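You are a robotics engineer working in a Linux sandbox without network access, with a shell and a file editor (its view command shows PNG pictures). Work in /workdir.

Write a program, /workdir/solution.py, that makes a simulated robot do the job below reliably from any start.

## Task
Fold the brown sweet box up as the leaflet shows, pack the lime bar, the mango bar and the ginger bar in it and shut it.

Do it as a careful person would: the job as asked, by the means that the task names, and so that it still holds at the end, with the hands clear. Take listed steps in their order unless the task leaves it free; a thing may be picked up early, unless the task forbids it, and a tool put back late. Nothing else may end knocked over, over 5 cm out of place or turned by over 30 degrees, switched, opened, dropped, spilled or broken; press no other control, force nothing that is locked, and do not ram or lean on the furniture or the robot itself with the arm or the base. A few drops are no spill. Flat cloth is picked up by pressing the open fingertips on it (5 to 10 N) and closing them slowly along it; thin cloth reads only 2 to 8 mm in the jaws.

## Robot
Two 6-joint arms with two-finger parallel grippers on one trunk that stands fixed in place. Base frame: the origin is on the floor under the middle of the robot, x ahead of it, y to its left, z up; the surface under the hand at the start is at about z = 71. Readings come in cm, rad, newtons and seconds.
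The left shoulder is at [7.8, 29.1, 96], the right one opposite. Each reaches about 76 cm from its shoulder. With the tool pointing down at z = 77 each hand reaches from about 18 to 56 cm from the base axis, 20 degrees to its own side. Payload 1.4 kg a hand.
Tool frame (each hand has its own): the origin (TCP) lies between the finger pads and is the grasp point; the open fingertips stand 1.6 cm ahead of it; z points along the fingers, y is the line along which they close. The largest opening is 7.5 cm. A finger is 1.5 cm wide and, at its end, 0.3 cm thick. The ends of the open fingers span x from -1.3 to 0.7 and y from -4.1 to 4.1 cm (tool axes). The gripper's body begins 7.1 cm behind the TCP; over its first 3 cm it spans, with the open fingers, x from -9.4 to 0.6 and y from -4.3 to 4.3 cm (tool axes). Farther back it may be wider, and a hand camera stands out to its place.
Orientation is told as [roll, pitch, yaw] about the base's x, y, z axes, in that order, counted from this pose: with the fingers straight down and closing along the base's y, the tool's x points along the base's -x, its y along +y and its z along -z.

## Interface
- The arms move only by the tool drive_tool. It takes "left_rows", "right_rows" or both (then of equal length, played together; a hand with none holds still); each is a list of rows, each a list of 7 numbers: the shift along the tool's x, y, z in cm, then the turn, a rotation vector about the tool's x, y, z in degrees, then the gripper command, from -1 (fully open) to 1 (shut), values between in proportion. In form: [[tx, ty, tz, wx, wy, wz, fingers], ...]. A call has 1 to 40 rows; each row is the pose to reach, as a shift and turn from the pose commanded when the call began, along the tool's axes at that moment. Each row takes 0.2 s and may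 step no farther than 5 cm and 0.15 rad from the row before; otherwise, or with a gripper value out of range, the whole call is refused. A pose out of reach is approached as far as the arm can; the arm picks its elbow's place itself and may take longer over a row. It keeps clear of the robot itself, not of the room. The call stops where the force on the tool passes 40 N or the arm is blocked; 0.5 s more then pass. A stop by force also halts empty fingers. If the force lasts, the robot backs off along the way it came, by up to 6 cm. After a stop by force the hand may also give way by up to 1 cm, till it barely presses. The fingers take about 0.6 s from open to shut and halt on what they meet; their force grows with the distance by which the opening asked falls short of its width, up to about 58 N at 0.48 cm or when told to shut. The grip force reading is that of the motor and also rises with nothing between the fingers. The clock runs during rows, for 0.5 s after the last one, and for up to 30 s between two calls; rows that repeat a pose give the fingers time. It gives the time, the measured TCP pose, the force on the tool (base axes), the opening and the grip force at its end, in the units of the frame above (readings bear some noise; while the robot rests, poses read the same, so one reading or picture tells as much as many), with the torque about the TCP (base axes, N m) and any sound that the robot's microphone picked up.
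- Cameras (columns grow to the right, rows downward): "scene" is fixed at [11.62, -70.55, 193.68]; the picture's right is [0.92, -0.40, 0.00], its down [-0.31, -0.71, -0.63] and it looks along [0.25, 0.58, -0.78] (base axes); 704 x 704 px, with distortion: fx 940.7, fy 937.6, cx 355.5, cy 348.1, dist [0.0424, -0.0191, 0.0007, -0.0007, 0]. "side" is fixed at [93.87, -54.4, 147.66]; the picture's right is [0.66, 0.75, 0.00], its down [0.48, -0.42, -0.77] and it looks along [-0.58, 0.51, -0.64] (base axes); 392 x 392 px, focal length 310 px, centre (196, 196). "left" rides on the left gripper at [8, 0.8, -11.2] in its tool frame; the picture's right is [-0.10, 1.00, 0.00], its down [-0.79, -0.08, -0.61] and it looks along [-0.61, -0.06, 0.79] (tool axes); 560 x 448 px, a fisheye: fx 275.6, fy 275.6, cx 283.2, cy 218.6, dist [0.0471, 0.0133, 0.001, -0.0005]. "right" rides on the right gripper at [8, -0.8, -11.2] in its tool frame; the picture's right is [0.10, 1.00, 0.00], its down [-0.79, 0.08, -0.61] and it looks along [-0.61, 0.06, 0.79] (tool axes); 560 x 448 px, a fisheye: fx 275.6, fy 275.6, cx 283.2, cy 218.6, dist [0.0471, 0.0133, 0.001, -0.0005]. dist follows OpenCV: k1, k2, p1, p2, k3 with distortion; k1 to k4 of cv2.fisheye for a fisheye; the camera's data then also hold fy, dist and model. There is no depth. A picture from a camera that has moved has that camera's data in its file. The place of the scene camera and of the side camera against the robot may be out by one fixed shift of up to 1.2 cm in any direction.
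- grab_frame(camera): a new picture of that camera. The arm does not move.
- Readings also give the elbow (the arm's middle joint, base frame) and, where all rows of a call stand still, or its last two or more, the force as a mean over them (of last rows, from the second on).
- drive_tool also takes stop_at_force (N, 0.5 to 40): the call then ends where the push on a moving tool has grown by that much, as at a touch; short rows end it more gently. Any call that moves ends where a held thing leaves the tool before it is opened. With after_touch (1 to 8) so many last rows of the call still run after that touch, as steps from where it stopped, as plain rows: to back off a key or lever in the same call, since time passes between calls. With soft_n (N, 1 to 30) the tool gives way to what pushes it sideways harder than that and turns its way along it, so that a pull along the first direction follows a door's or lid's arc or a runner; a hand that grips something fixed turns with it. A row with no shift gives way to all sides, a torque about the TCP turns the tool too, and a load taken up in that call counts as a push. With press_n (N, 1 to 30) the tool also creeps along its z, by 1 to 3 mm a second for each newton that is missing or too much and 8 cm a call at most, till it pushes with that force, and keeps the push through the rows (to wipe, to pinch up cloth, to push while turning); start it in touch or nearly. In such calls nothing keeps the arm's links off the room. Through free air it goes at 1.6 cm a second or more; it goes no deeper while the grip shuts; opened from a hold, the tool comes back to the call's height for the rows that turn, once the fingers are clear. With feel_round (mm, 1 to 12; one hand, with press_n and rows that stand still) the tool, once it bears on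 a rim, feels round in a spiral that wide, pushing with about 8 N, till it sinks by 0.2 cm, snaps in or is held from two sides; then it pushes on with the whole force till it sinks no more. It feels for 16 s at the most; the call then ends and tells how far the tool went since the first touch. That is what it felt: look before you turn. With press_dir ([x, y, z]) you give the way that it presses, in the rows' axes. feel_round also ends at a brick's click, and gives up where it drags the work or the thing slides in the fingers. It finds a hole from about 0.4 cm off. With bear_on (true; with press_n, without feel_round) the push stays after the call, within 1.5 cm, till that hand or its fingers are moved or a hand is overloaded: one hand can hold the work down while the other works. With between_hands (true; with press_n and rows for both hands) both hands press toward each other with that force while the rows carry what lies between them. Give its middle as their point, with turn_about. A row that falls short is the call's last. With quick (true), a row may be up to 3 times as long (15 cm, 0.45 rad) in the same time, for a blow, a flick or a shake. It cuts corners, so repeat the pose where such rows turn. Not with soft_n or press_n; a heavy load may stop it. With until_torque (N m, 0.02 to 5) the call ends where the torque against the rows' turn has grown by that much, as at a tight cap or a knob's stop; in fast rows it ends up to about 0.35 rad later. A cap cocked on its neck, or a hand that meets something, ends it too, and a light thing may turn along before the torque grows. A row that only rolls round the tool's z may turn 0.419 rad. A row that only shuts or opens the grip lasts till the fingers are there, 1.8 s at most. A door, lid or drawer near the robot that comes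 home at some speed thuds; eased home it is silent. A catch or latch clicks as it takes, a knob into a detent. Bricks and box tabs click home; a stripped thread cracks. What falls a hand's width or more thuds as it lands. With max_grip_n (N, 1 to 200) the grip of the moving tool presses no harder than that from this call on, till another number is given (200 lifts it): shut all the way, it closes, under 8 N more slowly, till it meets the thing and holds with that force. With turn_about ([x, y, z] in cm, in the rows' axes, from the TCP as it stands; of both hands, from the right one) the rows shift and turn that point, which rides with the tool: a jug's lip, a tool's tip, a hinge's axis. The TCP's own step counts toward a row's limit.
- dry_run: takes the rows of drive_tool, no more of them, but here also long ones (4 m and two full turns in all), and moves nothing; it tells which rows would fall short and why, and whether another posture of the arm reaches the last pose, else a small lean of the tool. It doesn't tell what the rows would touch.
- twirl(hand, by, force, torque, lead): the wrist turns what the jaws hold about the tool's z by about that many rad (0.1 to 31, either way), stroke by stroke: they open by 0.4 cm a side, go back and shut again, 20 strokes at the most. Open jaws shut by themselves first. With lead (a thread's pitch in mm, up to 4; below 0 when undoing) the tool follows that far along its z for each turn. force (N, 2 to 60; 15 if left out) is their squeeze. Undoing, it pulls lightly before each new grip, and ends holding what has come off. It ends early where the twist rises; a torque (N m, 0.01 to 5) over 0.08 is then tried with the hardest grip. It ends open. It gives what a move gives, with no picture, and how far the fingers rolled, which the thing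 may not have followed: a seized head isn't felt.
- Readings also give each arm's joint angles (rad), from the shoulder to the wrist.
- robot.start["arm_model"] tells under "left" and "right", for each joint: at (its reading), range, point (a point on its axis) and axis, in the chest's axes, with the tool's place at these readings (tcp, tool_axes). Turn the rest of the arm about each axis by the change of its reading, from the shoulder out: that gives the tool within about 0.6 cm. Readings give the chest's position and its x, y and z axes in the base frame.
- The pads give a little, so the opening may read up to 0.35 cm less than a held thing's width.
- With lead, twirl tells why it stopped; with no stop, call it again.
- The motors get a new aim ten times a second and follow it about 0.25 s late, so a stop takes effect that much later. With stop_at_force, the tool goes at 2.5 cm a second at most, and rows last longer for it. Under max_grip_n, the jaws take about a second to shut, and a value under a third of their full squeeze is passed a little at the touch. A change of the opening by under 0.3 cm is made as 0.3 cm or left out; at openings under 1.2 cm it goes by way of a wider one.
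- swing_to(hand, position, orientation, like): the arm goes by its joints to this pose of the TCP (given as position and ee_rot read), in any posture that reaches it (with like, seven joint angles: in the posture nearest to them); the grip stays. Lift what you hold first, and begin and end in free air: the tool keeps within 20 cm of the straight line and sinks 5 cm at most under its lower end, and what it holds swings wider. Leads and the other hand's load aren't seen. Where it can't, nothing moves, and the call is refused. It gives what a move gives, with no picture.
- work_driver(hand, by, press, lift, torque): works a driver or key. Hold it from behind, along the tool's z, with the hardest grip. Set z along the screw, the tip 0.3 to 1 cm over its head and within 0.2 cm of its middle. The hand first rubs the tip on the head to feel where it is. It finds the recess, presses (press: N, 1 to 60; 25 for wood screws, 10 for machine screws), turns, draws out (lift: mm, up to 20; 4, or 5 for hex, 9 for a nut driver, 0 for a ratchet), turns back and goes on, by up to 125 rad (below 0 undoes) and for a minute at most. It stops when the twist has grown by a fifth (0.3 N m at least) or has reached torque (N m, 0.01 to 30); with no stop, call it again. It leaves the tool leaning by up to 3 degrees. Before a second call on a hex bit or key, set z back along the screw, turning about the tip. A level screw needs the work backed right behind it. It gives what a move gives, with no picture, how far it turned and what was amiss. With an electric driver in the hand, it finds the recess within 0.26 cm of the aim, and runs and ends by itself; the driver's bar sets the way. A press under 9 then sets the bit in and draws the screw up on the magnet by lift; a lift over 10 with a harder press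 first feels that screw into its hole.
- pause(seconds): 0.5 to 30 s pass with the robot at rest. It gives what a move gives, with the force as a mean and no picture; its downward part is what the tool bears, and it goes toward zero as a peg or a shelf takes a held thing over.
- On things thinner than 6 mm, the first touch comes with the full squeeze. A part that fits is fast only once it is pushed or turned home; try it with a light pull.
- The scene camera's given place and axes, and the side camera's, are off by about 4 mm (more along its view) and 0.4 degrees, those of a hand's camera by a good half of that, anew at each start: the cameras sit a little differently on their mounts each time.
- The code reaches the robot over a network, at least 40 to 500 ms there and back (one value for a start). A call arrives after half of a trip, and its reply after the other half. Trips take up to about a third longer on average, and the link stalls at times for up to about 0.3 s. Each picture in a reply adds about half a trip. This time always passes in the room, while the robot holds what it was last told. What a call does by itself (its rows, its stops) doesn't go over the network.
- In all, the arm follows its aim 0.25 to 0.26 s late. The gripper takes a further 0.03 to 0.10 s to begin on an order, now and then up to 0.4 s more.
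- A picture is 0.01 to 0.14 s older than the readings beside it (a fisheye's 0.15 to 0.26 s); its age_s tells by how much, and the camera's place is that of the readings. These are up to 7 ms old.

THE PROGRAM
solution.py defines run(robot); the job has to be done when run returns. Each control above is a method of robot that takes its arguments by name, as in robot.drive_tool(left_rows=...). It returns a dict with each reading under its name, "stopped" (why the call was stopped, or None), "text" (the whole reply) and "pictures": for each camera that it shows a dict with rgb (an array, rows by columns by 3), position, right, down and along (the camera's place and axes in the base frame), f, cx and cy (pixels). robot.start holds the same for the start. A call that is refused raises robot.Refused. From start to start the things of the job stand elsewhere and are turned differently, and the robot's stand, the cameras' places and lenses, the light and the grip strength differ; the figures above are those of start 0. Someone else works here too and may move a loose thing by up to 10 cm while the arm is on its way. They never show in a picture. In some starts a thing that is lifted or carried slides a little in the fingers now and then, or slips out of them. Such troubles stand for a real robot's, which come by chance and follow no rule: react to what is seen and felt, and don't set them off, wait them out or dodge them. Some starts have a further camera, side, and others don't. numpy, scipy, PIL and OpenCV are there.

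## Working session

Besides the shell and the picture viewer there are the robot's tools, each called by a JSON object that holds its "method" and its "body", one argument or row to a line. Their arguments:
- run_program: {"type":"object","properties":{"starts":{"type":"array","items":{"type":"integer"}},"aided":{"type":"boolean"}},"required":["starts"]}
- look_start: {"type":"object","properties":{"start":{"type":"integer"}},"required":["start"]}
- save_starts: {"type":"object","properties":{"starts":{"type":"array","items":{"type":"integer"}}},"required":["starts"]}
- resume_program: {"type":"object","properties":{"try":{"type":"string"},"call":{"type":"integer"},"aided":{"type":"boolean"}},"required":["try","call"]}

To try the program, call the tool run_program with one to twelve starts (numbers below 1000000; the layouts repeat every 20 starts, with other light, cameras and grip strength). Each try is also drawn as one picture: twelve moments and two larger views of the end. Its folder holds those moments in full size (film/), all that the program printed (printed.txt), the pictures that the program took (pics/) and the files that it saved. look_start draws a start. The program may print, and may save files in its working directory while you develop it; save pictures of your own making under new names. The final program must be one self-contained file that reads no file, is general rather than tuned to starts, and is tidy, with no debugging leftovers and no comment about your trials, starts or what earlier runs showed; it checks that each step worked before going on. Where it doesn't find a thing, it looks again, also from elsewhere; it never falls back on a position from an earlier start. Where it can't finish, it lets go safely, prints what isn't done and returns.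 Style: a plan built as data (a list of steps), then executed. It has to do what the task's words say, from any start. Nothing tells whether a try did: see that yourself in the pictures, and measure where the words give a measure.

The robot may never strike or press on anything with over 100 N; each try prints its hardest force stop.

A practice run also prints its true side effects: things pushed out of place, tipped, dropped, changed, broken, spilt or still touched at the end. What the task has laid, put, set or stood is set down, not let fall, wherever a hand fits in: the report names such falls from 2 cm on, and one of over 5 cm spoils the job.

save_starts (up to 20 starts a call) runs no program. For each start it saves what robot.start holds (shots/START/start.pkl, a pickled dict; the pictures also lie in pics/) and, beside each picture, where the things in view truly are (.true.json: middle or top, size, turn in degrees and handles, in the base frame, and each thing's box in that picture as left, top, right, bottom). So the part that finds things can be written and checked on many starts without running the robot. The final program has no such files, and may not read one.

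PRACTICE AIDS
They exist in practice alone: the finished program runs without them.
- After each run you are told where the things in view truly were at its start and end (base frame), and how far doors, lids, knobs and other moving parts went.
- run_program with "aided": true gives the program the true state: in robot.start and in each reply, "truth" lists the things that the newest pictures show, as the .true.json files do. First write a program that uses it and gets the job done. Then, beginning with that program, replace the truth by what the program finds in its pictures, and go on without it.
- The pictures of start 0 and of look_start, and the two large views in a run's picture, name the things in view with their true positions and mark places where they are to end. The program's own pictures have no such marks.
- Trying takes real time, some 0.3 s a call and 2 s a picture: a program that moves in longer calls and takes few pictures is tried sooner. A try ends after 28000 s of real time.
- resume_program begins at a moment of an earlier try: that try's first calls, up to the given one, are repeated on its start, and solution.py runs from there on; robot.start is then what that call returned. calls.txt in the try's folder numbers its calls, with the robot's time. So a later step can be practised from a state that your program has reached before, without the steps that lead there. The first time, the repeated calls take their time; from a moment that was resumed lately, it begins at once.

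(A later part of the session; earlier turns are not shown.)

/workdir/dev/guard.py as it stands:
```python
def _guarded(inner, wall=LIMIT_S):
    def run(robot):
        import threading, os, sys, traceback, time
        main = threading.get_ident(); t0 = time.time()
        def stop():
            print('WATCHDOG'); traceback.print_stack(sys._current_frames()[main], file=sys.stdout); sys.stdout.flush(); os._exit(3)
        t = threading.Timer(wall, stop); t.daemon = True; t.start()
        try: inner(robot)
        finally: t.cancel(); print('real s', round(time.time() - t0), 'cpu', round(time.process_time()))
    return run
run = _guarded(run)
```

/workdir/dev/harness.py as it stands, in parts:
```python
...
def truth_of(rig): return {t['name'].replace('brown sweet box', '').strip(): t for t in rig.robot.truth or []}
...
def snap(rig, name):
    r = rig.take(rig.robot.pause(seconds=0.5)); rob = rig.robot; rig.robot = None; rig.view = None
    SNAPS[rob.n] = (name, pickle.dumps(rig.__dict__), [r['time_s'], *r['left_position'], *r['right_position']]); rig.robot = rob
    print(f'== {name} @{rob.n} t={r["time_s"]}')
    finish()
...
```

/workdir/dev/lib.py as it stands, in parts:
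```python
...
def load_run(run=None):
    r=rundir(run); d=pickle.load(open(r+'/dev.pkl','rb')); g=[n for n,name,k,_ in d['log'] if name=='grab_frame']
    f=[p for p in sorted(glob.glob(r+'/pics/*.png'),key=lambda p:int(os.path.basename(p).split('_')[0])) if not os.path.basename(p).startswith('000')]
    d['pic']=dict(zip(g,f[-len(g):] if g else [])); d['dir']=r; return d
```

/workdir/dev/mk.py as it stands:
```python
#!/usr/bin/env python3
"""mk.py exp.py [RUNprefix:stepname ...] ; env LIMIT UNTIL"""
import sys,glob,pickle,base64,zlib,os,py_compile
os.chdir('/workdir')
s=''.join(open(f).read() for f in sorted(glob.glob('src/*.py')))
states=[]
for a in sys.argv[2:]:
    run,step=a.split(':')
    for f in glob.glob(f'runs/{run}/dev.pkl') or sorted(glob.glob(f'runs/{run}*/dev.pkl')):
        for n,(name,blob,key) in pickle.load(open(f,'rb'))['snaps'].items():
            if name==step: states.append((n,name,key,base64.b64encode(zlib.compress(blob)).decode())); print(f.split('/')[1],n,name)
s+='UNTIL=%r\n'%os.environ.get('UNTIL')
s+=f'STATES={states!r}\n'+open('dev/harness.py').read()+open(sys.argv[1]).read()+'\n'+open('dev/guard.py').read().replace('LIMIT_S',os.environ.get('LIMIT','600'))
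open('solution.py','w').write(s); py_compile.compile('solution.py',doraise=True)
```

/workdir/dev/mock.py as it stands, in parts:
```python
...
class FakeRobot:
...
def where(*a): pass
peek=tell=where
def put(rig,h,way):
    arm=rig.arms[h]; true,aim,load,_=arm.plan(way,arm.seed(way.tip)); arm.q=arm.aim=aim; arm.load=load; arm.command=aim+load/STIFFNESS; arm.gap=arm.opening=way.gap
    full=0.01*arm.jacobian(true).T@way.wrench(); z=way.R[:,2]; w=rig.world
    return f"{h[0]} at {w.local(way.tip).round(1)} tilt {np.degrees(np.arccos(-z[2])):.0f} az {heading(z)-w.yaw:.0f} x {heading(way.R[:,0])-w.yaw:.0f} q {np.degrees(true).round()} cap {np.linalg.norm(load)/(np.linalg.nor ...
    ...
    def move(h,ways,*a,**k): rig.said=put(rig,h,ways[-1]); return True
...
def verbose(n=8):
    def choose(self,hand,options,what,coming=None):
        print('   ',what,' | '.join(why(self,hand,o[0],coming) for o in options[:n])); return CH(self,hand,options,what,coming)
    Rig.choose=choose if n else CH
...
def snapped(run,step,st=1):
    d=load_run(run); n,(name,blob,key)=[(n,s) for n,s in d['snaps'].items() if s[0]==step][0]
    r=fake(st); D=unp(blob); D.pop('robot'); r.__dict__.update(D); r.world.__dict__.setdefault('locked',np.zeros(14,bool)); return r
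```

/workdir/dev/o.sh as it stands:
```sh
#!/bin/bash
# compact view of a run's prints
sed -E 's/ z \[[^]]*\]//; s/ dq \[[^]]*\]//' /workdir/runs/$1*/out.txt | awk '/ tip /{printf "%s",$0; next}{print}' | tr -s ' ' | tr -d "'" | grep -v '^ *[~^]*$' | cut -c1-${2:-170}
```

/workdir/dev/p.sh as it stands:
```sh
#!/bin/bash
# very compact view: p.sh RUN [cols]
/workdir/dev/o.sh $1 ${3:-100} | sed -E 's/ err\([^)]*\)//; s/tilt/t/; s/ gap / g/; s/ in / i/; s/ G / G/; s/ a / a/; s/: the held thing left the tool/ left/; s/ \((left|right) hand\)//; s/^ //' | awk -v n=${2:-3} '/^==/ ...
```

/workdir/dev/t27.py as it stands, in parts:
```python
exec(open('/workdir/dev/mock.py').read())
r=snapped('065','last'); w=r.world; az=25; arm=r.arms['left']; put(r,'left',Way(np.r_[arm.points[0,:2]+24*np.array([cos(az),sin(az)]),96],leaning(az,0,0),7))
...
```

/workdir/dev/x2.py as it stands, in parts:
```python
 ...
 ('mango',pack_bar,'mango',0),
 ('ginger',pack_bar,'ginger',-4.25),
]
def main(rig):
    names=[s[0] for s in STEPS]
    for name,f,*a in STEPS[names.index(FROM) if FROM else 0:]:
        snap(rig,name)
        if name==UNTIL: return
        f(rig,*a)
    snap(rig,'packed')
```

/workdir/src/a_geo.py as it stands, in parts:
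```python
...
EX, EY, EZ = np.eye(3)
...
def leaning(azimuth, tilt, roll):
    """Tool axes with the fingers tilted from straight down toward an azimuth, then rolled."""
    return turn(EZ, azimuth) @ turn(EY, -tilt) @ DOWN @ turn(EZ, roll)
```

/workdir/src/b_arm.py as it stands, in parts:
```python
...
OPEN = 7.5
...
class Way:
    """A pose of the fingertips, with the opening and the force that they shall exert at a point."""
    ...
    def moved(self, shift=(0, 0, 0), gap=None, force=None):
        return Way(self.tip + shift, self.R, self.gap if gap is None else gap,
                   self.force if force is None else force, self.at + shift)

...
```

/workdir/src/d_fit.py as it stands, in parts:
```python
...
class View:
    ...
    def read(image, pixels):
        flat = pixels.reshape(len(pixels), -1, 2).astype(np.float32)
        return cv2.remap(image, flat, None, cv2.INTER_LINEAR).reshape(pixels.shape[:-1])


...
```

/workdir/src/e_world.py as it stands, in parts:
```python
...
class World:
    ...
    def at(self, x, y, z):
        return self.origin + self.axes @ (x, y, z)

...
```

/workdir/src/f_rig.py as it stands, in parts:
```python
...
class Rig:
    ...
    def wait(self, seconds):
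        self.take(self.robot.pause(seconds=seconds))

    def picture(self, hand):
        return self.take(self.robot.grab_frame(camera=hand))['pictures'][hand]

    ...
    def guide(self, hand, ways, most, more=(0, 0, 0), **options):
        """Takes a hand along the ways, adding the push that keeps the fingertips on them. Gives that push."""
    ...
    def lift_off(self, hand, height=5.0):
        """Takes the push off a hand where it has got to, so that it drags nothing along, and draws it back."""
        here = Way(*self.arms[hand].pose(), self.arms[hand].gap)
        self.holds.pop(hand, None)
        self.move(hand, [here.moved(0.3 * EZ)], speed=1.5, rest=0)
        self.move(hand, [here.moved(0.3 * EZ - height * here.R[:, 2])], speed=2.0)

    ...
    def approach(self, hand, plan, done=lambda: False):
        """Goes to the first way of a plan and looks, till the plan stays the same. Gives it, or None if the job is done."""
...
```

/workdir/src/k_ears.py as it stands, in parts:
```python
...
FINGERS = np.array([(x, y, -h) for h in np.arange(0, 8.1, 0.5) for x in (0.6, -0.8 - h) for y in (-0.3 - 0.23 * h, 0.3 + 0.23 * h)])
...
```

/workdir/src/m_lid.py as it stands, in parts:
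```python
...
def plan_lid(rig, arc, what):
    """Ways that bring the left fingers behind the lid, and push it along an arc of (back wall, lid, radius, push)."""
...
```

```bash
cd /workdir; dev/o.sh 066 150 | sed -E "s/\{name: [a-z ]*, //; s/size.*//" 
```

```text
resumed last 1132 mismatch 0.02
== last @1133 t=2059.5
== lime @1135 t=2064.5
 #1137 r NOT SEEN 0.36/9 box 41.7 11.7 -11 err(-1.5 0.0 -0.1 0 t0) ls 90/89 lfe 89 lbe 84/86 rs 88 rfe 90 rbe 82/85 fw 87 wt 77/78 iw 101 bw 46/45 lid
 seen lime [ 1.5 -23.77 1.21] 100 0.13 centre: [40.9, -11.4, 74.7], 
 #1140 r 0.74/73 box 41.4 11.8 -10 err(-1.8 0.1 -0.1 1 t0)
 bar lime [ 38.97 -11.27 74.26] 90 [9.6 3.6 1.7] 0.05 centre: [40.9, -11.4, 74.7], 
 grip r tip [ 1.41 -23.43 1.25] gap 3.596.4
 #1146 r 0.70/142 box 41.5 11.8 -11 err(-1.7 0.1 -0.1 0 t0)
 laid r tip [3.76 0.35 0.75] gap 3.59 #1152 r 0.74/156 box 41.6 11.7 -11 err(-1.6 0.0 -0.2 0 t0) rbe 85/85
 seen lime [3.64 0.19 1.17] 90 0.09 centre: [46.9, 11.4, 74.1], 
== mango @1153 t=2098.3
 #1155 r 0.73/156 box 41.6 11.7 -11 err(-1.6 0.0 -0.2 0 t0)
 #1158 r 0.73/72 box 41.6 11.6 -11 err(-1.6 -0.1 -0.1 0 t0)
 seen mango [ 9.81 -21.87 0.94] 100 0.13 centre: [48.9, -11.4, 74.7], 
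 #1161 r 0.67/84 box 41.5 11.5 -11 err(-1.7 -0.2 -0.0 0 t0)
 bar mango [ 47.11 -11.51 74.11] 90 [9.6 3.6 1.7] 0.07 centre: [48.9, -11.4, 74.7], 
 grip r tip [ 9.37 -22.02 0.97] gap 3.595.7
 #1167 r 0.69/144 box 41.5 11.5 -11 err(-1.7 -0.2 -0.0 0 t0)
 laid r tip [-0.52 0.32 0.62] gap 3.59 #1173 r 0.74/152 box 41.5 11.6 -11 err(-1.7 0.0 -0.0 0 t0)
 seen mango [-0.5 0.17 1.12] 90 0.07 centre: [42.8, 12.3, 74.1], 
== ginger @1174 t=2134.4
 #1176 r 0.73/152 box 41.5 11.7 -11 err(-1.7 0.1 -0.0 0 t0)
 #1179 r 0.74/71 box 41.5 11.5 -11 err(-1.7 -0.1 0.1 0 t0)
 seen ginger [ 18.03 -20.27 1.1 ] 99 0.1 centre: [56.9, -11.5, 74.7], 
 #1183 r 0.70/66 box 41.5 11.5 -11 err(-1.7 -0.1 0.1 0 t0)
 bar ginger [ 55.22 -11.62 74.15] 90 [9.6 3.6 1.7] 0.08 centre: [56.9, -11.5, 74.7], 
 grip r tip [ 17.41 -20.45 0.73] gap 3.595.4
 #1189 r 0.81/124 box 41.4 11.5 -11 err(-1.8 -0.1 0.1 0 t0)
 laid r tip [-4.61 0.37 0.65] gap 3.59 #1195 r 0.76/158 box 41.1 11.5 -11 err(-1.9 -0.1 0.1 -0 t0)
 seen ginger [-4.52 0.75 1.03] 90 0.08 centre: [38.7, 13.1, 74.1], 
== packed @1196 t=2172.0
```

View /workdir/runs/066_start1/film.png

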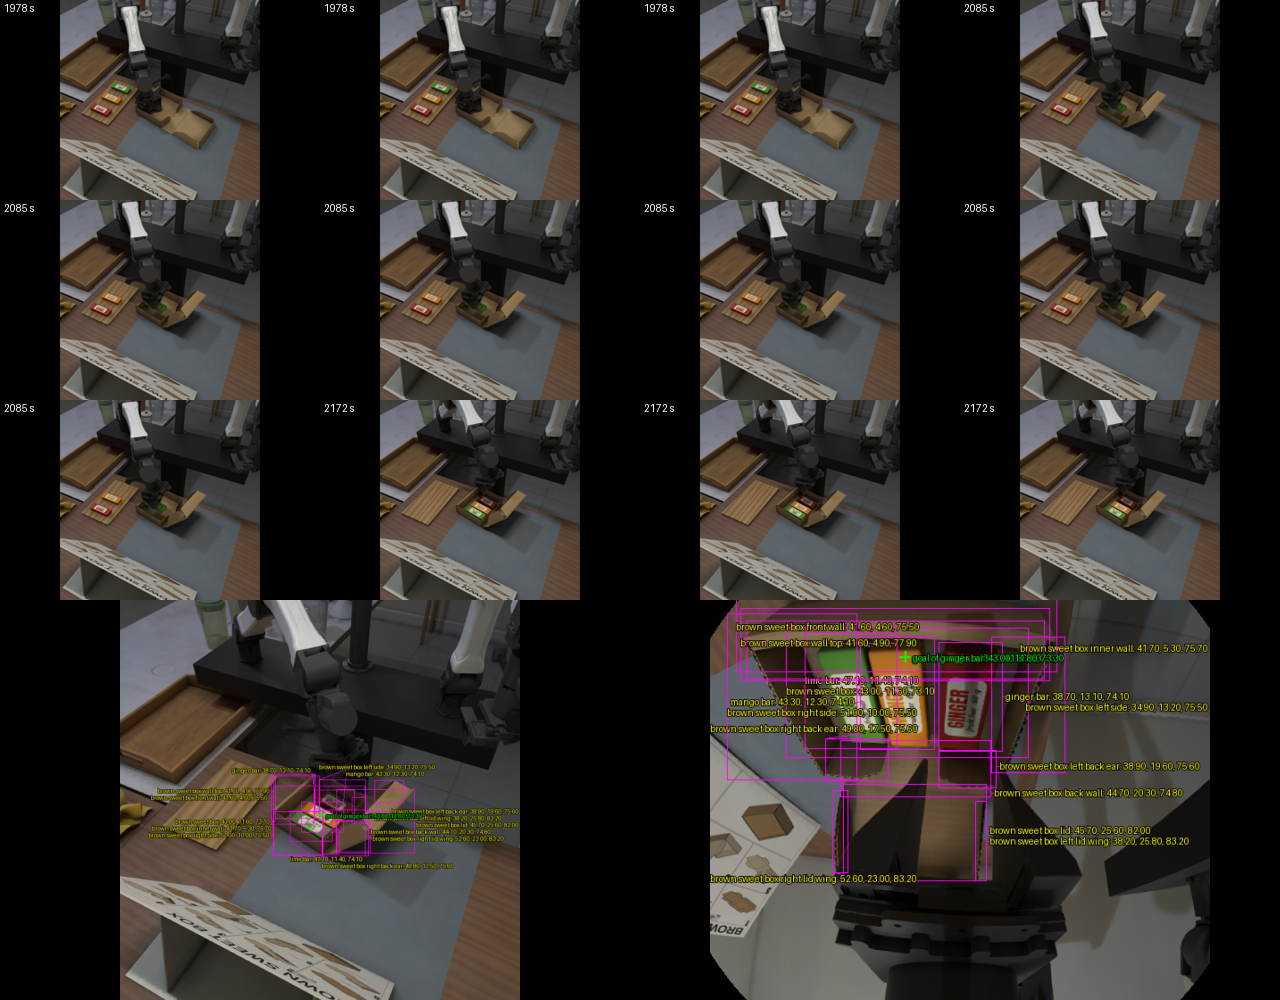

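```bash
cd /workdir && cat > src/o_shut.py <<'EOF'


# ---------------------------------------------------------------- shutting the box

def back_up(rig):
    """Sets the open right fingers against the front wall, so that the box cannot slide away from the left hand."""
    world = rig.world

    def plan():
        options = []
        for tilt in (48, 44, 40):
            R = leaning(world.yaw + 90, tilt, 0)
            fingers = FINGERS @ R.T @ world.axes
            fence = Way(world.at(0, -7.35 - fingers[fingers[:, 2] < 1.6, 1].max(), 3.2), R, OPEN)
            ways = [fence.moved(world.axes @ (0, -2.5, 2)), fence]
            options.append((ways, 0.003 * tilt, ways))
        return [rig.choose('right', options, 'the front wall')]

    ways, = rig.approach('right', plan)
    rig.guide('right', ways[1:], 0.7, speed=1.0)
    where(rig, 'right', 'fence')  # DEV


def shut_lid(rig):
    world = rig.world
    arc = [(56, 14, 11.8, 0.8), (65, 24, 11.2, 1.4), (72, 38, 10.6, 2), (77, 52, 10.2, 2.6), (81, 64, 10.2, 3), (85, 73, 10.4, 3.4),
           (89, 81, 10.8, 3.8), (90, 90, 11.2, 4.5)]
    down, push = rig.approach('left', lambda: plan_lid(rig, arc, 'the lid'))
    rig.move('left', down, speed=1.5, max_grip_n=10)
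    P = ('back wall', 'lid', 'lid flap', 'left lid wing', 'right lid wing')
    for way in push + [push[-1].moved(force=-f * EZ) for f in (7, 10, 14)]:
        rig.move('left', [way], speed=0.8, rest=2); where(rig, 'left'); rig.picture('right'); rig.wait(0.5); peek(rig, 'right', *P); b = truth_of(rig).get(''); print('      ', b and (b['centre'], b.get('tilt')))
    rig.wait(4)
    rig.lift_off('left', 6)
    rig.picture('left'); rig.wait(2); peek(rig, 'left', *P)
EOF
python3 - <<'EOF'
import re
s=open('/workdir/dev/x2.py').read()
s=s.replace(""" ('ginger',pack_bar,'ginger',-4.25),
""",""" ('ginger',pack_bar,'ginger',-4.25),
 ('packed',back_up),
 ('shut',shut_lid),
""").replace("snap(rig,'packed')","snap(rig,'done')")
open('/workdir/dev/x2.py','w').write(s)
EOF
cat > dev/t28.py <<'EOF'
exec(open('/workdir/dev/mock.py').read())
rig=snapped('066','packed'); verbose(4)
rig.guide=lambda h,w,*a,**k: rig.move(h,w)
back_up(rig); print(rig.said)
arc = [(56, 14, 11.8, 0.8), (65, 24, 11.2, 1.4), (72, 38, 10.6, 2), (77, 52, 10.2, 2.6), (81, 64, 10.2, 3), (85, 73, 10.4, 3.4),(89, 81, 10.8, 3.8), (90, 90, 11.2, 4.5)]
d,p=plan_lid(rig,arc,'lid')
for w in d+p: print(put(rig,'left',w))
EOF
python3 dev/t28.py
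```

```text
    the front wall ok | ok | ok
r at [-0.  -7.9  3.2] tilt 48 az 90 x -90 q [ 37.  38. 115. -12.  60. -31.] cap 0.00
    lid J4=-0.09@0 miss=-0.57@0 J4stop=-0.25@0 apart=0.07@5 | J4=-0.09@0 miss=-1.85@0 J4stop=-0.25@0 apart=0.06@5 | J4=-0.09@0 miss=-1.96@0 J4stop=-0.25@0 apart=0.06@5 | J4stop=0.11@0 apart=0.07@5
l at [ 0.  19.9 14. ] tilt 48 az -75 x -165 q [-19.  51.  67.  78.  44. -22.] cap 0.00
l at [ 0.  18.8 13. ] tilt 48 az -75 x -165 q [-18.  50.  71.  74.  44. -20.] cap 0.00
l at [-0.  14.3 14.8] tilt 48 az -75 x -165 q [-12.  42.  81.  67.  43. -13.] cap 1.00
l at [ 0.   9.8 15.4] tilt 48 az -75 x -165 q [-7. 36. 89. 58. 42. -4.] cap 1.00
l at [ 0.   5.4 14.6] tilt 48 az -75 x -165 q [-0. 33. 96. 47. 42.  5.] cap 1.00
l at [ 0.   2.  12.7] tilt 48 az -75 x -165 q [  4.  32. 102.  37.  43.  12.] cap 1.00
l at [ 0.  -0.3 10.7] tilt 48 az -75 x -165 q [  8.  34. 105.  28.  43.  17.] cap 1.00
l at [ 0.  -2.   8.9] tilt 48 az -75 x -165 q [ 10.  36. 107.  22.  44.  21.] cap 1.00
l at [-0.  -3.3  6.9] tilt 48 az -75 x -165 q [ 12.  38. 109.  16.  44.  24.] cap 1.00
l at [-0.  -4.   5.1] tilt 48 az -75 x -165 q [ 13.  41. 110.  11.  45.  25.] cap 1.00
```

```bash
cd /workdir && LIMIT=600 dev/mk.py dev/x2.py 066:packed
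```

```text
066_start1 1196 packed
```

{"method": "resume_program", "body": {
  "try": "066_start1",
  "call": 1196,
  "aided": true
}}

```text
start 1: the program ran to its end; ended at 2239 s after 51 calls; force stops 0; side effects: sweets front is still touched; sweets lid is still touched; picture: runs/067_start1/film.png
truly, at the start (base frame, cm): brown sweet box middle [48.5, 18.4, 73.1], turned -6.0 degrees; lime bar middle [40.9, -11.4, 74.7], turned -91.0 degrees; brown sweet box inside top [48.5, 18.5, 73.3], turned -6.0 degrees; mango bar middle [48.9, -11.4, 74.7], turned -91.0 degrees; ginger bar middle [56.9, -11.5, 74.7], turned -91.0 degrees; brown sweet box left side middle [38.0, 19.6, 73.1], turned to -0.0 degrees (shut 90.0, open 0.0); brown sweet box left front ear middle [36.9, 9.9, 73.1], turned to -0.0 degrees (shut 90.0, open 0.0); brown sweet box left back ear middle [39.1, 29.0, 73.1], turned to 0.0 degrees (shut 90.0, open 0.0); sweets board middle [48.9, -11.4, 73.4], turned -91.0 degrees; brown sweet box front wall middle [47.4, 8.9, 73.1], turned to -0.0 degrees (shut 90.0, open 0.0); brown sweet box wall top middle [47.1, 6.2, 73.1], turned to -0.0 degrees (shut 90.0, open 0.0); brown sweet box back wall middle [49.5, 27.8, 73.1], turned to -0.0 degrees (shut 90.0, open 0.0); brown sweet box inner wall middle [46.8, 3.6, 73.1], turned to 0.0 degrees (shut 90.0, open 0.0); brown sweet box left lid wing middle [41.2, 38.2, 73.1], turned to 0.0 degrees (shut 90.0, open 0.0); brown sweet box right side middle [58.9, 17.2, 73.1], turned to -0.0 degrees (shut 90.0, open 0.0); brown sweet box lid middle [50.6, 36.8, 73.1], turned to 0.0 degrees (shut 90.0, open 0.0)
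truly, at the end (base frame, cm): brown sweet box middle [43.0, 11.5, 73.1], turned -11.0 degrees; lime bar middle [47.1, 11.2, 74.1], turned -100.0 degrees; brown sweet box inside top [43.0, 11.7, 73.3], turned -11.0 degrees; mango bar middle [43.3, 12.1, 74.1], turned -99.0 degrees; ginger bar middle [38.7, 13.0, 74.1], turned -102.0 degrees; brown sweet box wall top middle [41.6, 4.8, 77.9], turned to 77.6 degrees (shut 90.0, open 0.0); brown sweet box front wall middle [41.6, 4.5, 75.5], turned to 89.5 degrees (shut 90.0, open 0.0); brown sweet box lid middle [43.4, 13.5, 81.2], turned to 66.1 degrees (shut 90.0, open 0.0); brown sweet box inner wall middle [41.7, 5.2, 75.7], turned to 101.3 degrees (shut 90.0, open 0.0); brown sweet box lid flap middle [42.1, 7.3, 82.8], turned to 103.3 degrees (shut 90.0, open 0.0); brown sweet box left lid wing middle [35.9, 13.8, 79.9], turned to 99.3 degrees (shut 90.0, open 0.0); brown sweet box back wall middle [44.4, 18.8, 75.5], turned to 83.2 degrees (shut 90.0, open 0.0); brown sweet box right lid wing middle [50.3, 10.9, 79.9], turned to 103.3 degrees (shut 90.0, open 0.0); brown sweet box left back ear middle [38.9, 19.3, 75.5], turned to 89.1 degrees (shut 90.0, open 0.0); brown sweet box left side middle [35.0, 13.1, 75.5], turned to 89.6 degrees (shut 90.0, open 0.0); brown sweet box right back ear middle [49.7, 17.2, 75.5], turned to 89.1 degrees (shut 90.0, open 0.0)
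truly, parts that move: brown sweet box left side turns from 90 (shut) to 0 (open) degrees: -0 at the start, -0 to 89.6 on the way, 89.6 at the end; brown sweet box left front ear turns from 90 (shut) to 0 (open) degrees: -0 at the start, -0 to 89.7 on the way, 89.6 at the end; brown sweet box left back ear turns from 90 (shut) to 0 (open) degrees: 0 at the start, 0 to 90 on the way, 89.1 at the end; brown sweet box front wall turns from 90 (shut) to 0 (open) degrees: -0 at the start, -0 to 89.5 on the way, 89.5 at the end; brown sweet box wall top turns from 90 (shut) to 0 (open) degrees: -0 at the start, -0 to 77.7 on the way, 77.6 at the end; brown sweet box back wall turns from 90 (shut) to 0 (open) degrees: -0 at the start, -0 to 90.6 on the way, 83.2 at the end; brown sweet box inner wall turns from 90 (shut) to 0 (open) degrees: 0 at the start, 0 to 101.3 on the way, 101.3 at the end; brown sweet box left lid wing turns from 90 (shut) to 0 (open) degrees: 0 at the start, 0 to 99.3 on the way, 99.3 at the end
real s 105 cpu 3
```

```bash
cd /workdir && dev/o.sh 067 150
```

```text
resumed packed 1196 mismatch 0.03
== packed @1197 t=2173.1
 #1200 r 0.72/179 box 41.1 11.4 -11 err(-1.9 -0.2 0.2 -0 t0) ls 91/89 lfe 89 lbe 84/85 rs 89/88 rfe 90 rbe 85/85 fw 88/90 wt 77/78 iw 101/101 bw 45/45
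 force [ 0.15 0.48 -0.49] miss [-0. 0.12 -0.2 ] #1202 true {wt: 77.7, fw: 89.5, iw: 101.3, rs: 88.5, ls: 88.6}
 fence r tip [ 0. -8.01 3.4 ] gap 7.5== shut @1203 t=2182.2
 #1207 l 0.70/81 box 41.2 11.4 -11 err(-1.8 -0.2 0.2 -0 t0)
 l tip [-0.14 14.02 15.03] gap 0.02 #1211 true {lf: 103.1, lid: 12.0, llw: 98.6, rlw: 103.3, bw: 59.0}
 ([43.0, 11.6, 73.1], 0)
 l tip [-0.25 9.61 15.56] gap 0.02 #1214 true {lf: 103.1, lid: 14.5, llw: 98.6, rlw: 103.3, bw: 72.9}
 ([43.0, 11.6, 73.1], 0)
 l tip [-0.26 4.99 14.77] gap 0.02 #1217 true {lf: 103.1, lid: 17.0, llw: 98.6, rlw: 103.3, bw: 88.6}
 ([43.0, 11.6, 73.1], 0)
 l tip [-0.22 1.96 12.85] gap 0.02 #1220 true {lid: 33.4, lf: 103.1, llw: 98.6, rlw: 103.3, bw: 90.5}
 ([43.0, 11.5, 73.1], 0)
 l tip [-0.24 -0.49 10.5 ] gap 0.0 #1223 true {lid: 54.4, lf: 103.1, llw: 98.6, rlw: 103.3, bw: 90.5, lbe: 90.0}
 ([43.0, 11.5, 73.1], 0)
 l tip [-0.26 -1.74 8.13] gap 0.02 #1226 true {lid: 71.2, lf: 103.1, llw: 98.6, rlw: 103.3, bw: 90.5, lbe: 90.0}
 ([43.0, 11.5, 73.1], 0)
 l tip [-0.28 -2.76 5.92] gap 0.02 #1229 true {lid: 86.0, lf: 103.1, llw: 98.6, rlw: 103.3, bw: 90.5}
 ([43.0, 11.5, 73.1], 0)
 l tip [-0.18 -3.33 4.62] gap 0.0 #1232 true {lid: 92.9, lf: 104.2, llw: 98.6, rlw: 103.3, bw: 90.5}
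 ([43.0, 11.5, 73.1], 0)
 l tip [-0.17 -3.3 4.55] gap 0.0 #1235 true {lid: 93.0, lf: 104.6, llw: 98.6, rlw: 103.3, bw: 90.6}
 ([43.0, 11.5, 73.1], 0)
 l tip [-0.19 -3.28 4.48] gap 0.0 #1238 true {lid: 93.0, lf: 105.2, llw: 98.6, rlw: 103.3, bw: 90.6}
 ([43.0, 11.5, 73.1], 0)
 l tip [-0.22 -3.32 4.44] gap 0.0 #1241 true {lid: 93.1, lf: 105.8, llw: 98.7, rlw: 103.3, bw: 90.6}
 ([43.0, 11.5, 73.1], 0)
 #1246 true {lid: 66.2, lf: 103.3, llw: 99.3, bw: 83.2, rlw: 103.3, lbe: 89.1}
== done @1247 t=2238.5
```

```bash
cd /workdir; ls runs | tail -3; ls runs/067_start1 runs/067_start1/film | head -40; ls v | head -30
```

```text
065_start1
066_start1
067_start1
runs/067_start1:
calls.txt
dev.pkl
film
film.png
out.txt
pics
printed.txt
solution.py

runs/067_start1/film:
00_2057s.png
01_2057s.png
02_2057s.png
03_2167s.png
04_2167s.png
05_2167s.png
06_2167s.png
07_2167s.png
08_2167s.png
09_2239s.png
10_2239s.png
11_2239s.png
D.pkl
a.png
b.png
blank.png
leaflet.png
s0.png
scenes0.png
scenes1.png
scenes2.png
scenes3.png
```

View /workdir/runs/067_start1/film.png

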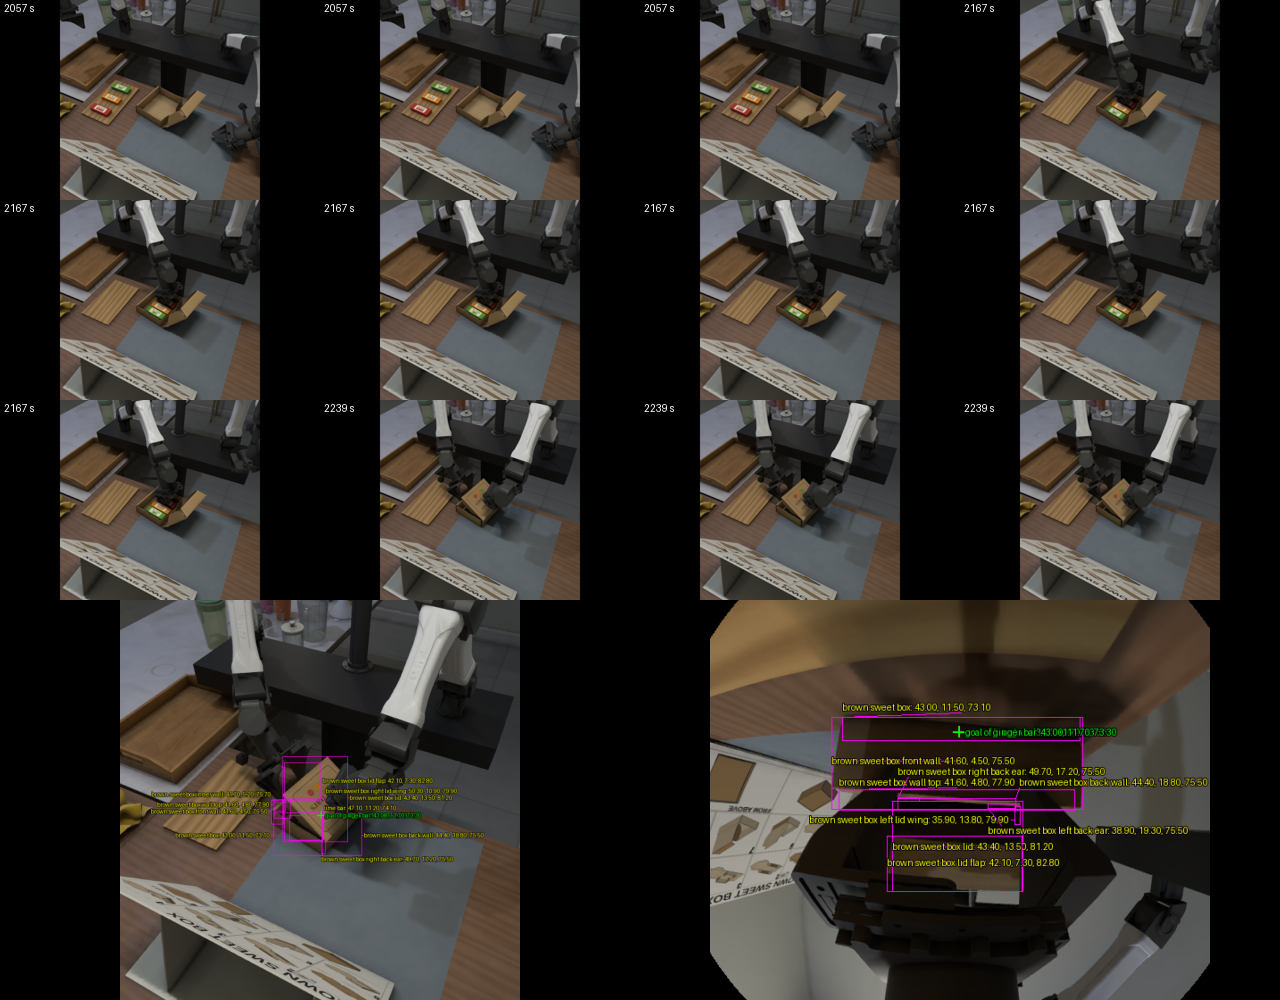

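View /workdir/v/leaflet.png

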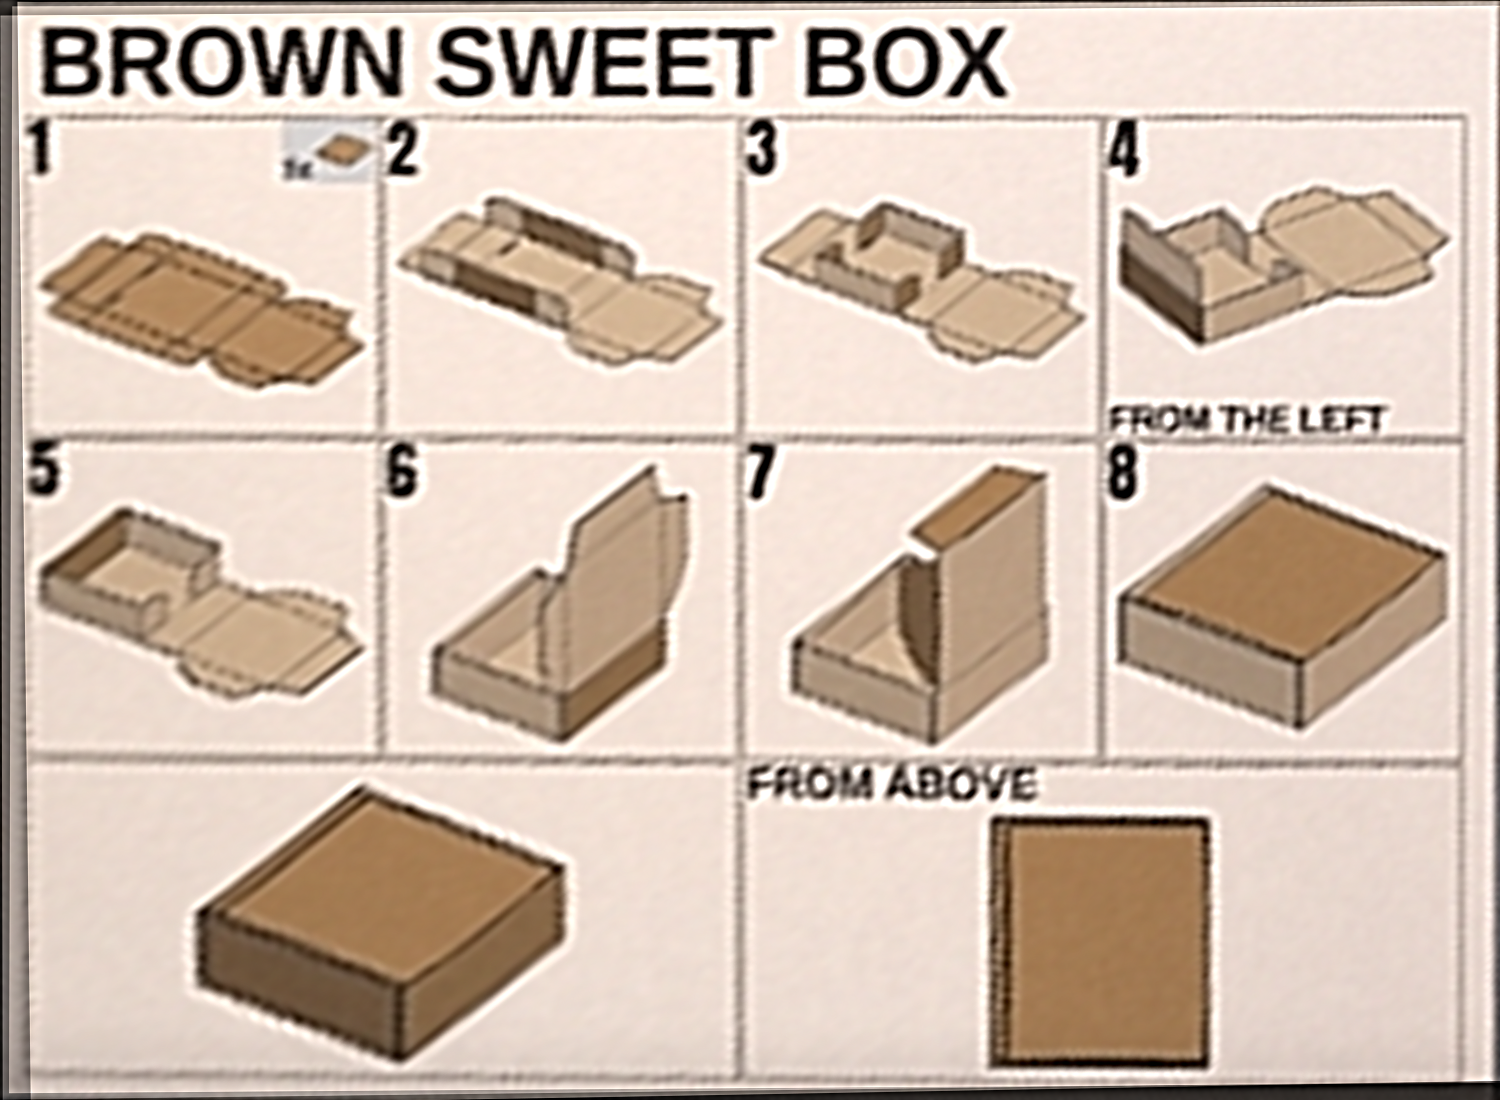

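```bash
cd /workdir && dev/o.sh 059 140 | tail -22; python3 - <<'EOF'
import pickle,sys
exec(open('/workdir/dev/lib.py').read())
d=load_run('067')
for n,name,k,r in d['log']:
    if name=='drive_tool' and n>1207:
        print(n,r['left_wrist_force'],r['left_position'],r.get('heard'),end=' | ')
r=d['log'][-1][3]
print([ (k,v) for k,v in r.items() if k not in('truth',) and not k.startswith(('left','right','chest'))])
for t in r.get('truth',[]):
    if 'lid' in t['name'] or t['name'].endswith('box') or 'inside' in t['name']: print(t)
EOF
```

```text
resumed home2 606 mismatch 0.02
== home2 @607 t=987.1
jaws 1.5 1.51 1.3 #610 true {iw: 116.6, fw: 89.9, wt: 54.5}
jaws 2.2 2.23 0.8 #612 true {iw: 109.1, fw: 89.1, wt: 52.5}
3 2.23 1.4 l tip [ 5.38 -6.67 5.09] gap 0.06 #614 true {iw: 109.1, fw: 89.1, wt: 52.5}
7 2.23 0.8 l tip [ 5.35 -6.59 5.03] gap 0.06 #616 true {iw: 109.2, fw: 89.1, wt: 52.5}
11 2.23 0.0 l tip [ 5.33 -6.64 4.94] gap 0.06 #618 true {iw: 108.9, fw: 89.2, wt: 52.9}
15 2.23 0.8 l tip [ 5.32 -6.62 4.87] gap 0.08 #620 true {iw: 105.5, fw: 89.0, wt: 56.8}
19 2.23 0.8 l tip [ 5.27 -6.6 4.78] gap 0.08 #622 true {iw: 99.5, fw: 88.8, wt: 63.2}
23 2.21 0.0 l tip [ 5.17 -6.47 4.39] gap 0.0 #624 true {iw: 83.4, fw: 88.6, wt: 82.5}
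 #625 stopped in row 5 (right hand): the held thing left the tool; the commanded pose is now the measured one heard=click, click
jaws 1.8 1.83 0.1 #626 true {iw: 98.7, fw: 89.5, wt: 80.3}
jaws 1.4 1.43 0.0 #628 true {iw: 98.7, fw: 89.5, wt: 80.3}
jaws 1.05 1.05 1.6 #630 true {fw: 89.5, iw: 98.9, wt: 80.3}
jaws 0.5 0.86 38.1 #632 true {iw: 100.6, fw: 90.0, wt: 79.9}
jaws 4 3.97 0.1 #634 true {iw: 100.9, fw: 89.6, wt: 78.1}
 #637 true {iw: 100.9, fw: 89.5, wt: 78.1}
== end @638 t=1018.8
1208 [1.9, 1.1, 0.4] [45.8, 31.25, 86.41] None | 1209 [2.6, 1.4, -0.1] [45.0, 26.38, 88.55] None | 1212 [2.0, 1.1, 0.1] [44.13, 21.93, 89.19] None | 1215 [1.6, 1.2, -0.5] [43.32, 17.23, 88.53] None | 1218 [0.6, 1.8, 1.1] [42.83, 14.11, 86.74] None | 1221 [-0.6, 0.8, 1.4] [42.35, 11.6, 84.47] None | 1224 [0.7, 0.9, 1.7] [42.11, 10.31, 82.16] None | 1227 [0.5, 0.1, 1.4] [41.88, 9.25, 80.0] None | 1230 [0.4, 2.5, 5.7] [41.85, 8.67, 78.7] None | 1233 [-0.8, 2.5, 7.9] [41.85, 8.72, 78.58] None | 1236 [0.0, 1.4, 11.1] [41.81, 8.77, 78.46] None | 1239 [-0.6, 1.9, 14.0] [41.75, 8.78, 78.33] None | 1243 [-2.9, -0.1, 1.4] [41.86, 8.73, 78.91] None | 1244 [3.0, -0.8, -0.8] [41.7, 13.38, 83.26] None | [('stopped', None), ('time_s', 2238.5), ('stops so far', '1, the hardest at 40 N')]
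{'name': 'brown sweet box', 'centre': [43.0, 11.5, 73.1], 'size': [16.3, 14.3, 0.3], 'yaw': -11.0, 'tilt': 0, 'foot_top_z': [73.0, 73.3]}
{'name': 'brown sweet box inside', 'top': [43.0, 11.7, 73.3], 'size': [13.6, 10.6], 'yaw': -11.0}
{'name': 'brown sweet box lid', 'centre': [43.4, 13.5, 81.2], 'moves': 'turns', 'axis': [0.98, -0.19, 0.0], 'pivot': [44.5, 19.1, 77.8], 'now': 66.1, 'shut_open': [90.0, 0.0]}
{'name': 'brown sweet box lid flap', 'centre': [42.1, 7.3, 82.8], 'handles': [[42.1, 6.9, 81.6]], 'moves': 'turns', 'axis': [0.98, -0.19, 0.0], 'pivot': [42.2, 7.9, 84.6], 'now': 103.3, 'shut_open': [90.0, 0.0]}
{'name': 'brown sweet box left lid wing', 'centre': [35.9, 13.8, 79.9], 'handles': [[35.8, 12.2, 79.3]], 'moves': 'turns', 'axis': [-0.17, -0.84, 0.51], 'pivot': [35.8, 14.9, 81.2], 'now': 99.3, 'shut_open': [90.0, 0.0]}
{'name': 'brown sweet box right lid wing', 'centre': [50.3, 10.9, 79.9], 'handles': [[49.7, 9.4, 79.3]], 'moves': 'turns', 'axis': [0.17, 0.84, -0.51], 'pivot': [50.9, 12.0, 81.2], 'now': 103.3, 'shut_open': [90.0, 0.0]}
```

```bash
cd /workdir && dev/p.sh 062 4 70 | awk '/== rwing/{f=1} /== fin/{f=0} f' | cut -c1-230 | sed -E 's/#[0-9]+ //g; s/l 0\.[0-9]+\/[0-9]+ //g' | head -50
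```

```text
== rwing @756 t=1252.7
box 42.0 14.6 -12 | box 41.6 11.7 -12 | box 41.7 11.7 -12 | 3.75 t -2.1 i0.13 g3.70 G14.9 a2.9
30.0 t 27.2 i0.11 g3.57 G8.3 a31.2 | box 41.6 12.0 -12 rlw 10/13 | box 41.6 11.8 -12 | 3.71 t -1.7 i-0.13 g3.57 G14.9 a15.0
51.9 t 39.6 i-0.27 g3.46 G8.9 a56.8 | box 41.3 11.7 -11 rlw 26/30 | box 41.4 11.7 -11 | 3.36 t -1.2 i-0.21 g3.07 G10.0 a37.5
3.15 t -1.0 i0.02 g2.92 G14.7 a35.0 | STOP row 1: the force on the tool passed its limit a | 3.02 t -2.9 i-0.74 g2.92 G15.6 a33.8 | 2.91 t -1.0 i-0.71 g2.71 G19.4 a38.1
69.0 t 39.7 i-0.92 g2.65 G9.4 a80.0 | box 40.5 11.7 -11 rlw 46/45 | box 40.5 11.7 -11 | box 41.9 11.5 -12
box 41.9 11.5 -12 | 70 t 12.1 i-3.77 g5.84 G0.2 a69.0 | 141.67 t 33.1 i-2.92 g2.67 G8.3 a68.3 | 158.67 t 32.5 i-2.30 g1.78 G22.1 a76.1
166.67 t 31.9 i-2.27 g1.66 G31.7 a77.3 | 166.67 t 31.9 i-2.27 g1.66 G31.7 a77.3 | l NOT SEEN WIDE 0.54/59 box 41.9 11.5 -12 err(0.8 0.3 -0.2 -2 t0 | l WIDE 0.66/82 box 39.5 11.3 -10 rlw 47/
box 39.4 11.2 -10 | box 41.8 11.2 -12 | box 41.8 11.2 -12 | 70 t 11.6 i-3.97 g5.86 G0.0 a72.6
149.67 t 29.3 i-3.07 g2.69 G13.4 a64.1 | 166.67 t 32.6 i-2.70 g1.62 G25.5 a80.0 | 174.67 t 32.3 i-2.61 g1.41 G30.0 a83.8 | 174.67 t 32.3 i-2.61 g1.41 G30.0 a83.8
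l NOT SEEN WIDE 0.56/60 box 41.8 11.2 -12 | l WIDE 0.68/82 box 38.9 11.3 -11 rlw 49/ | box 38.9 11.2 -11 | box 41.8 11.2 -12
box 41.9 11.2 -12 | 70 t 11.6 i-4.23 g6.09 G0.1 a72.1 | 157.67 t 22.8 i-3.08 g2.52 G19.3 a62.6 | STOP row 5 left
174.67 t 30.1 i-3.64 g1.22 G0.0 a103.4 | 182.67 t 7.4 i-3.75 g1.47 G0.1 a78.5 | 177 t 7.4 i-3.75 g1.47 G0.1 a78.5 | l NOT SEEN WIDE 0.61/61 box 41.9 11.2 -12 err(1.9 0.0 -0.2 -0 t0
l WIDE 0.67/83 box 38.5 11.4 -11 rlw 57/ | box 38.4 11.3 -11 | box 41.9 11.3 -12 | l WIDE 0.80/98 box 42.1 11.3 -12
70 t 12.0 i-4.38 g6.51 G0.0 a67.1 | 158 t 21.0 i-3.40 g2.58 G3.8 a122.1 | 175 t 30.8 i-2.83 g1.53 G0.1 a122.1 | 183 t 16.6 i-2.40 g0.73 G1.0 a108.6
177 t 16.6 i-2.40 g0.73 G1.0 a108.6 | box 41.4 11.2 -8 rlw 68/69 | box 41.4 11.1 -8 | 70 t 1.7 i-4.48 g5.86 G0.0 a72.1
158 t 18.9 i-3.87 g2.69 G0.9 a141.9 | 175 t 17.0 i-3.49 g1.70 G1.5 a160.9 | 183 t 8.4 i-3.44 g1.70 G28.0 a155.1 | 177 t 8.4 i-3.44 g1.70 G28.0 a155.1
box 41.2 11.1 -8 rlw 90/92 | box 41.2 11.0 -8 | 158 t 19.7 i-4.04 g2.31 G0.1 a155.6 | 175 t 9.2 i-3.95 g1.97 G0.0 a170.0
183 t 6.1 i-3.90 g1.70 G1.7 a172.0 | 177 t 6.1 i-3.90 g1.70 G1.7 a172.0 | l WIDE 0.68/106 box 45.1 10.6 -6 rlw 101 | 
== lwing @980 t=1734.9
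box 45.1 10.5 -6 | box 41.9 11.5 -11 | box 41.9 11.5 -12 | 3.75 t -4.2 i0.85 g3.51 G3.5 a0.0
3.53 t -4.5 i0.87 g3.34 G2.4 a-0.0 | 3.29 t -4.0 i0.88 g3.30 G15.2 a0.1 | 39.11 t 34.6 i1.06 g3.28 G13.9 a36.3 | box 41.8 11.7 -11 llw 16/17
box 41.7 11.7 -11 | 3.64 t -3.6 i0.18 g3.55 G16.9 a16.9 | 52.18 t 34.8 i0.44 g3.42 G11.6 a55.2 | box 41.8 11.7 -11 llw 30~2/29
box 41.7 11.8 -11 | 3.3 t -3.7 i0.06 g3.15 G20.8 a30.0 | 65.88 t 34.3 i0.27 g3.00 G5.1 a70.1 | box 41.7 11.8 -11 llw 39~2/38
box 41.7 11.8 -11 | 70 t 12.8 i-3.19 g5.59 G0.0 a65.8 | 141.67 t 31.8 i-2.89 g2.04 G0.1 a141.5 | 158.67 t 31.2 i-2.87 g1.68 G0.0 a151.1
166.67 t 31.4 i-2.81 g1.22 G7.1 a159.9 | 166.67 t 31.4 i-2.81 g1.22 G7.1 a159.9 | l WIDE 0.70/78 box 41.6 11.4 -10 llw 9 | box 41.5 11.5 -11
149.67 t 24.5 i-3.92 g2.69 G0.0 a146.5 | 166.67 t 15.6 i-3.92 g1.91 G0.0 a166.9 | 174.67 t 15.6 i-3.92 g1.91 G0.0 a166.9 | 174.67 t 15.6 i-3.92 g1.91 G0.0 a166.9
box 41.6 11.5 -11 llw 97/100 | 
```

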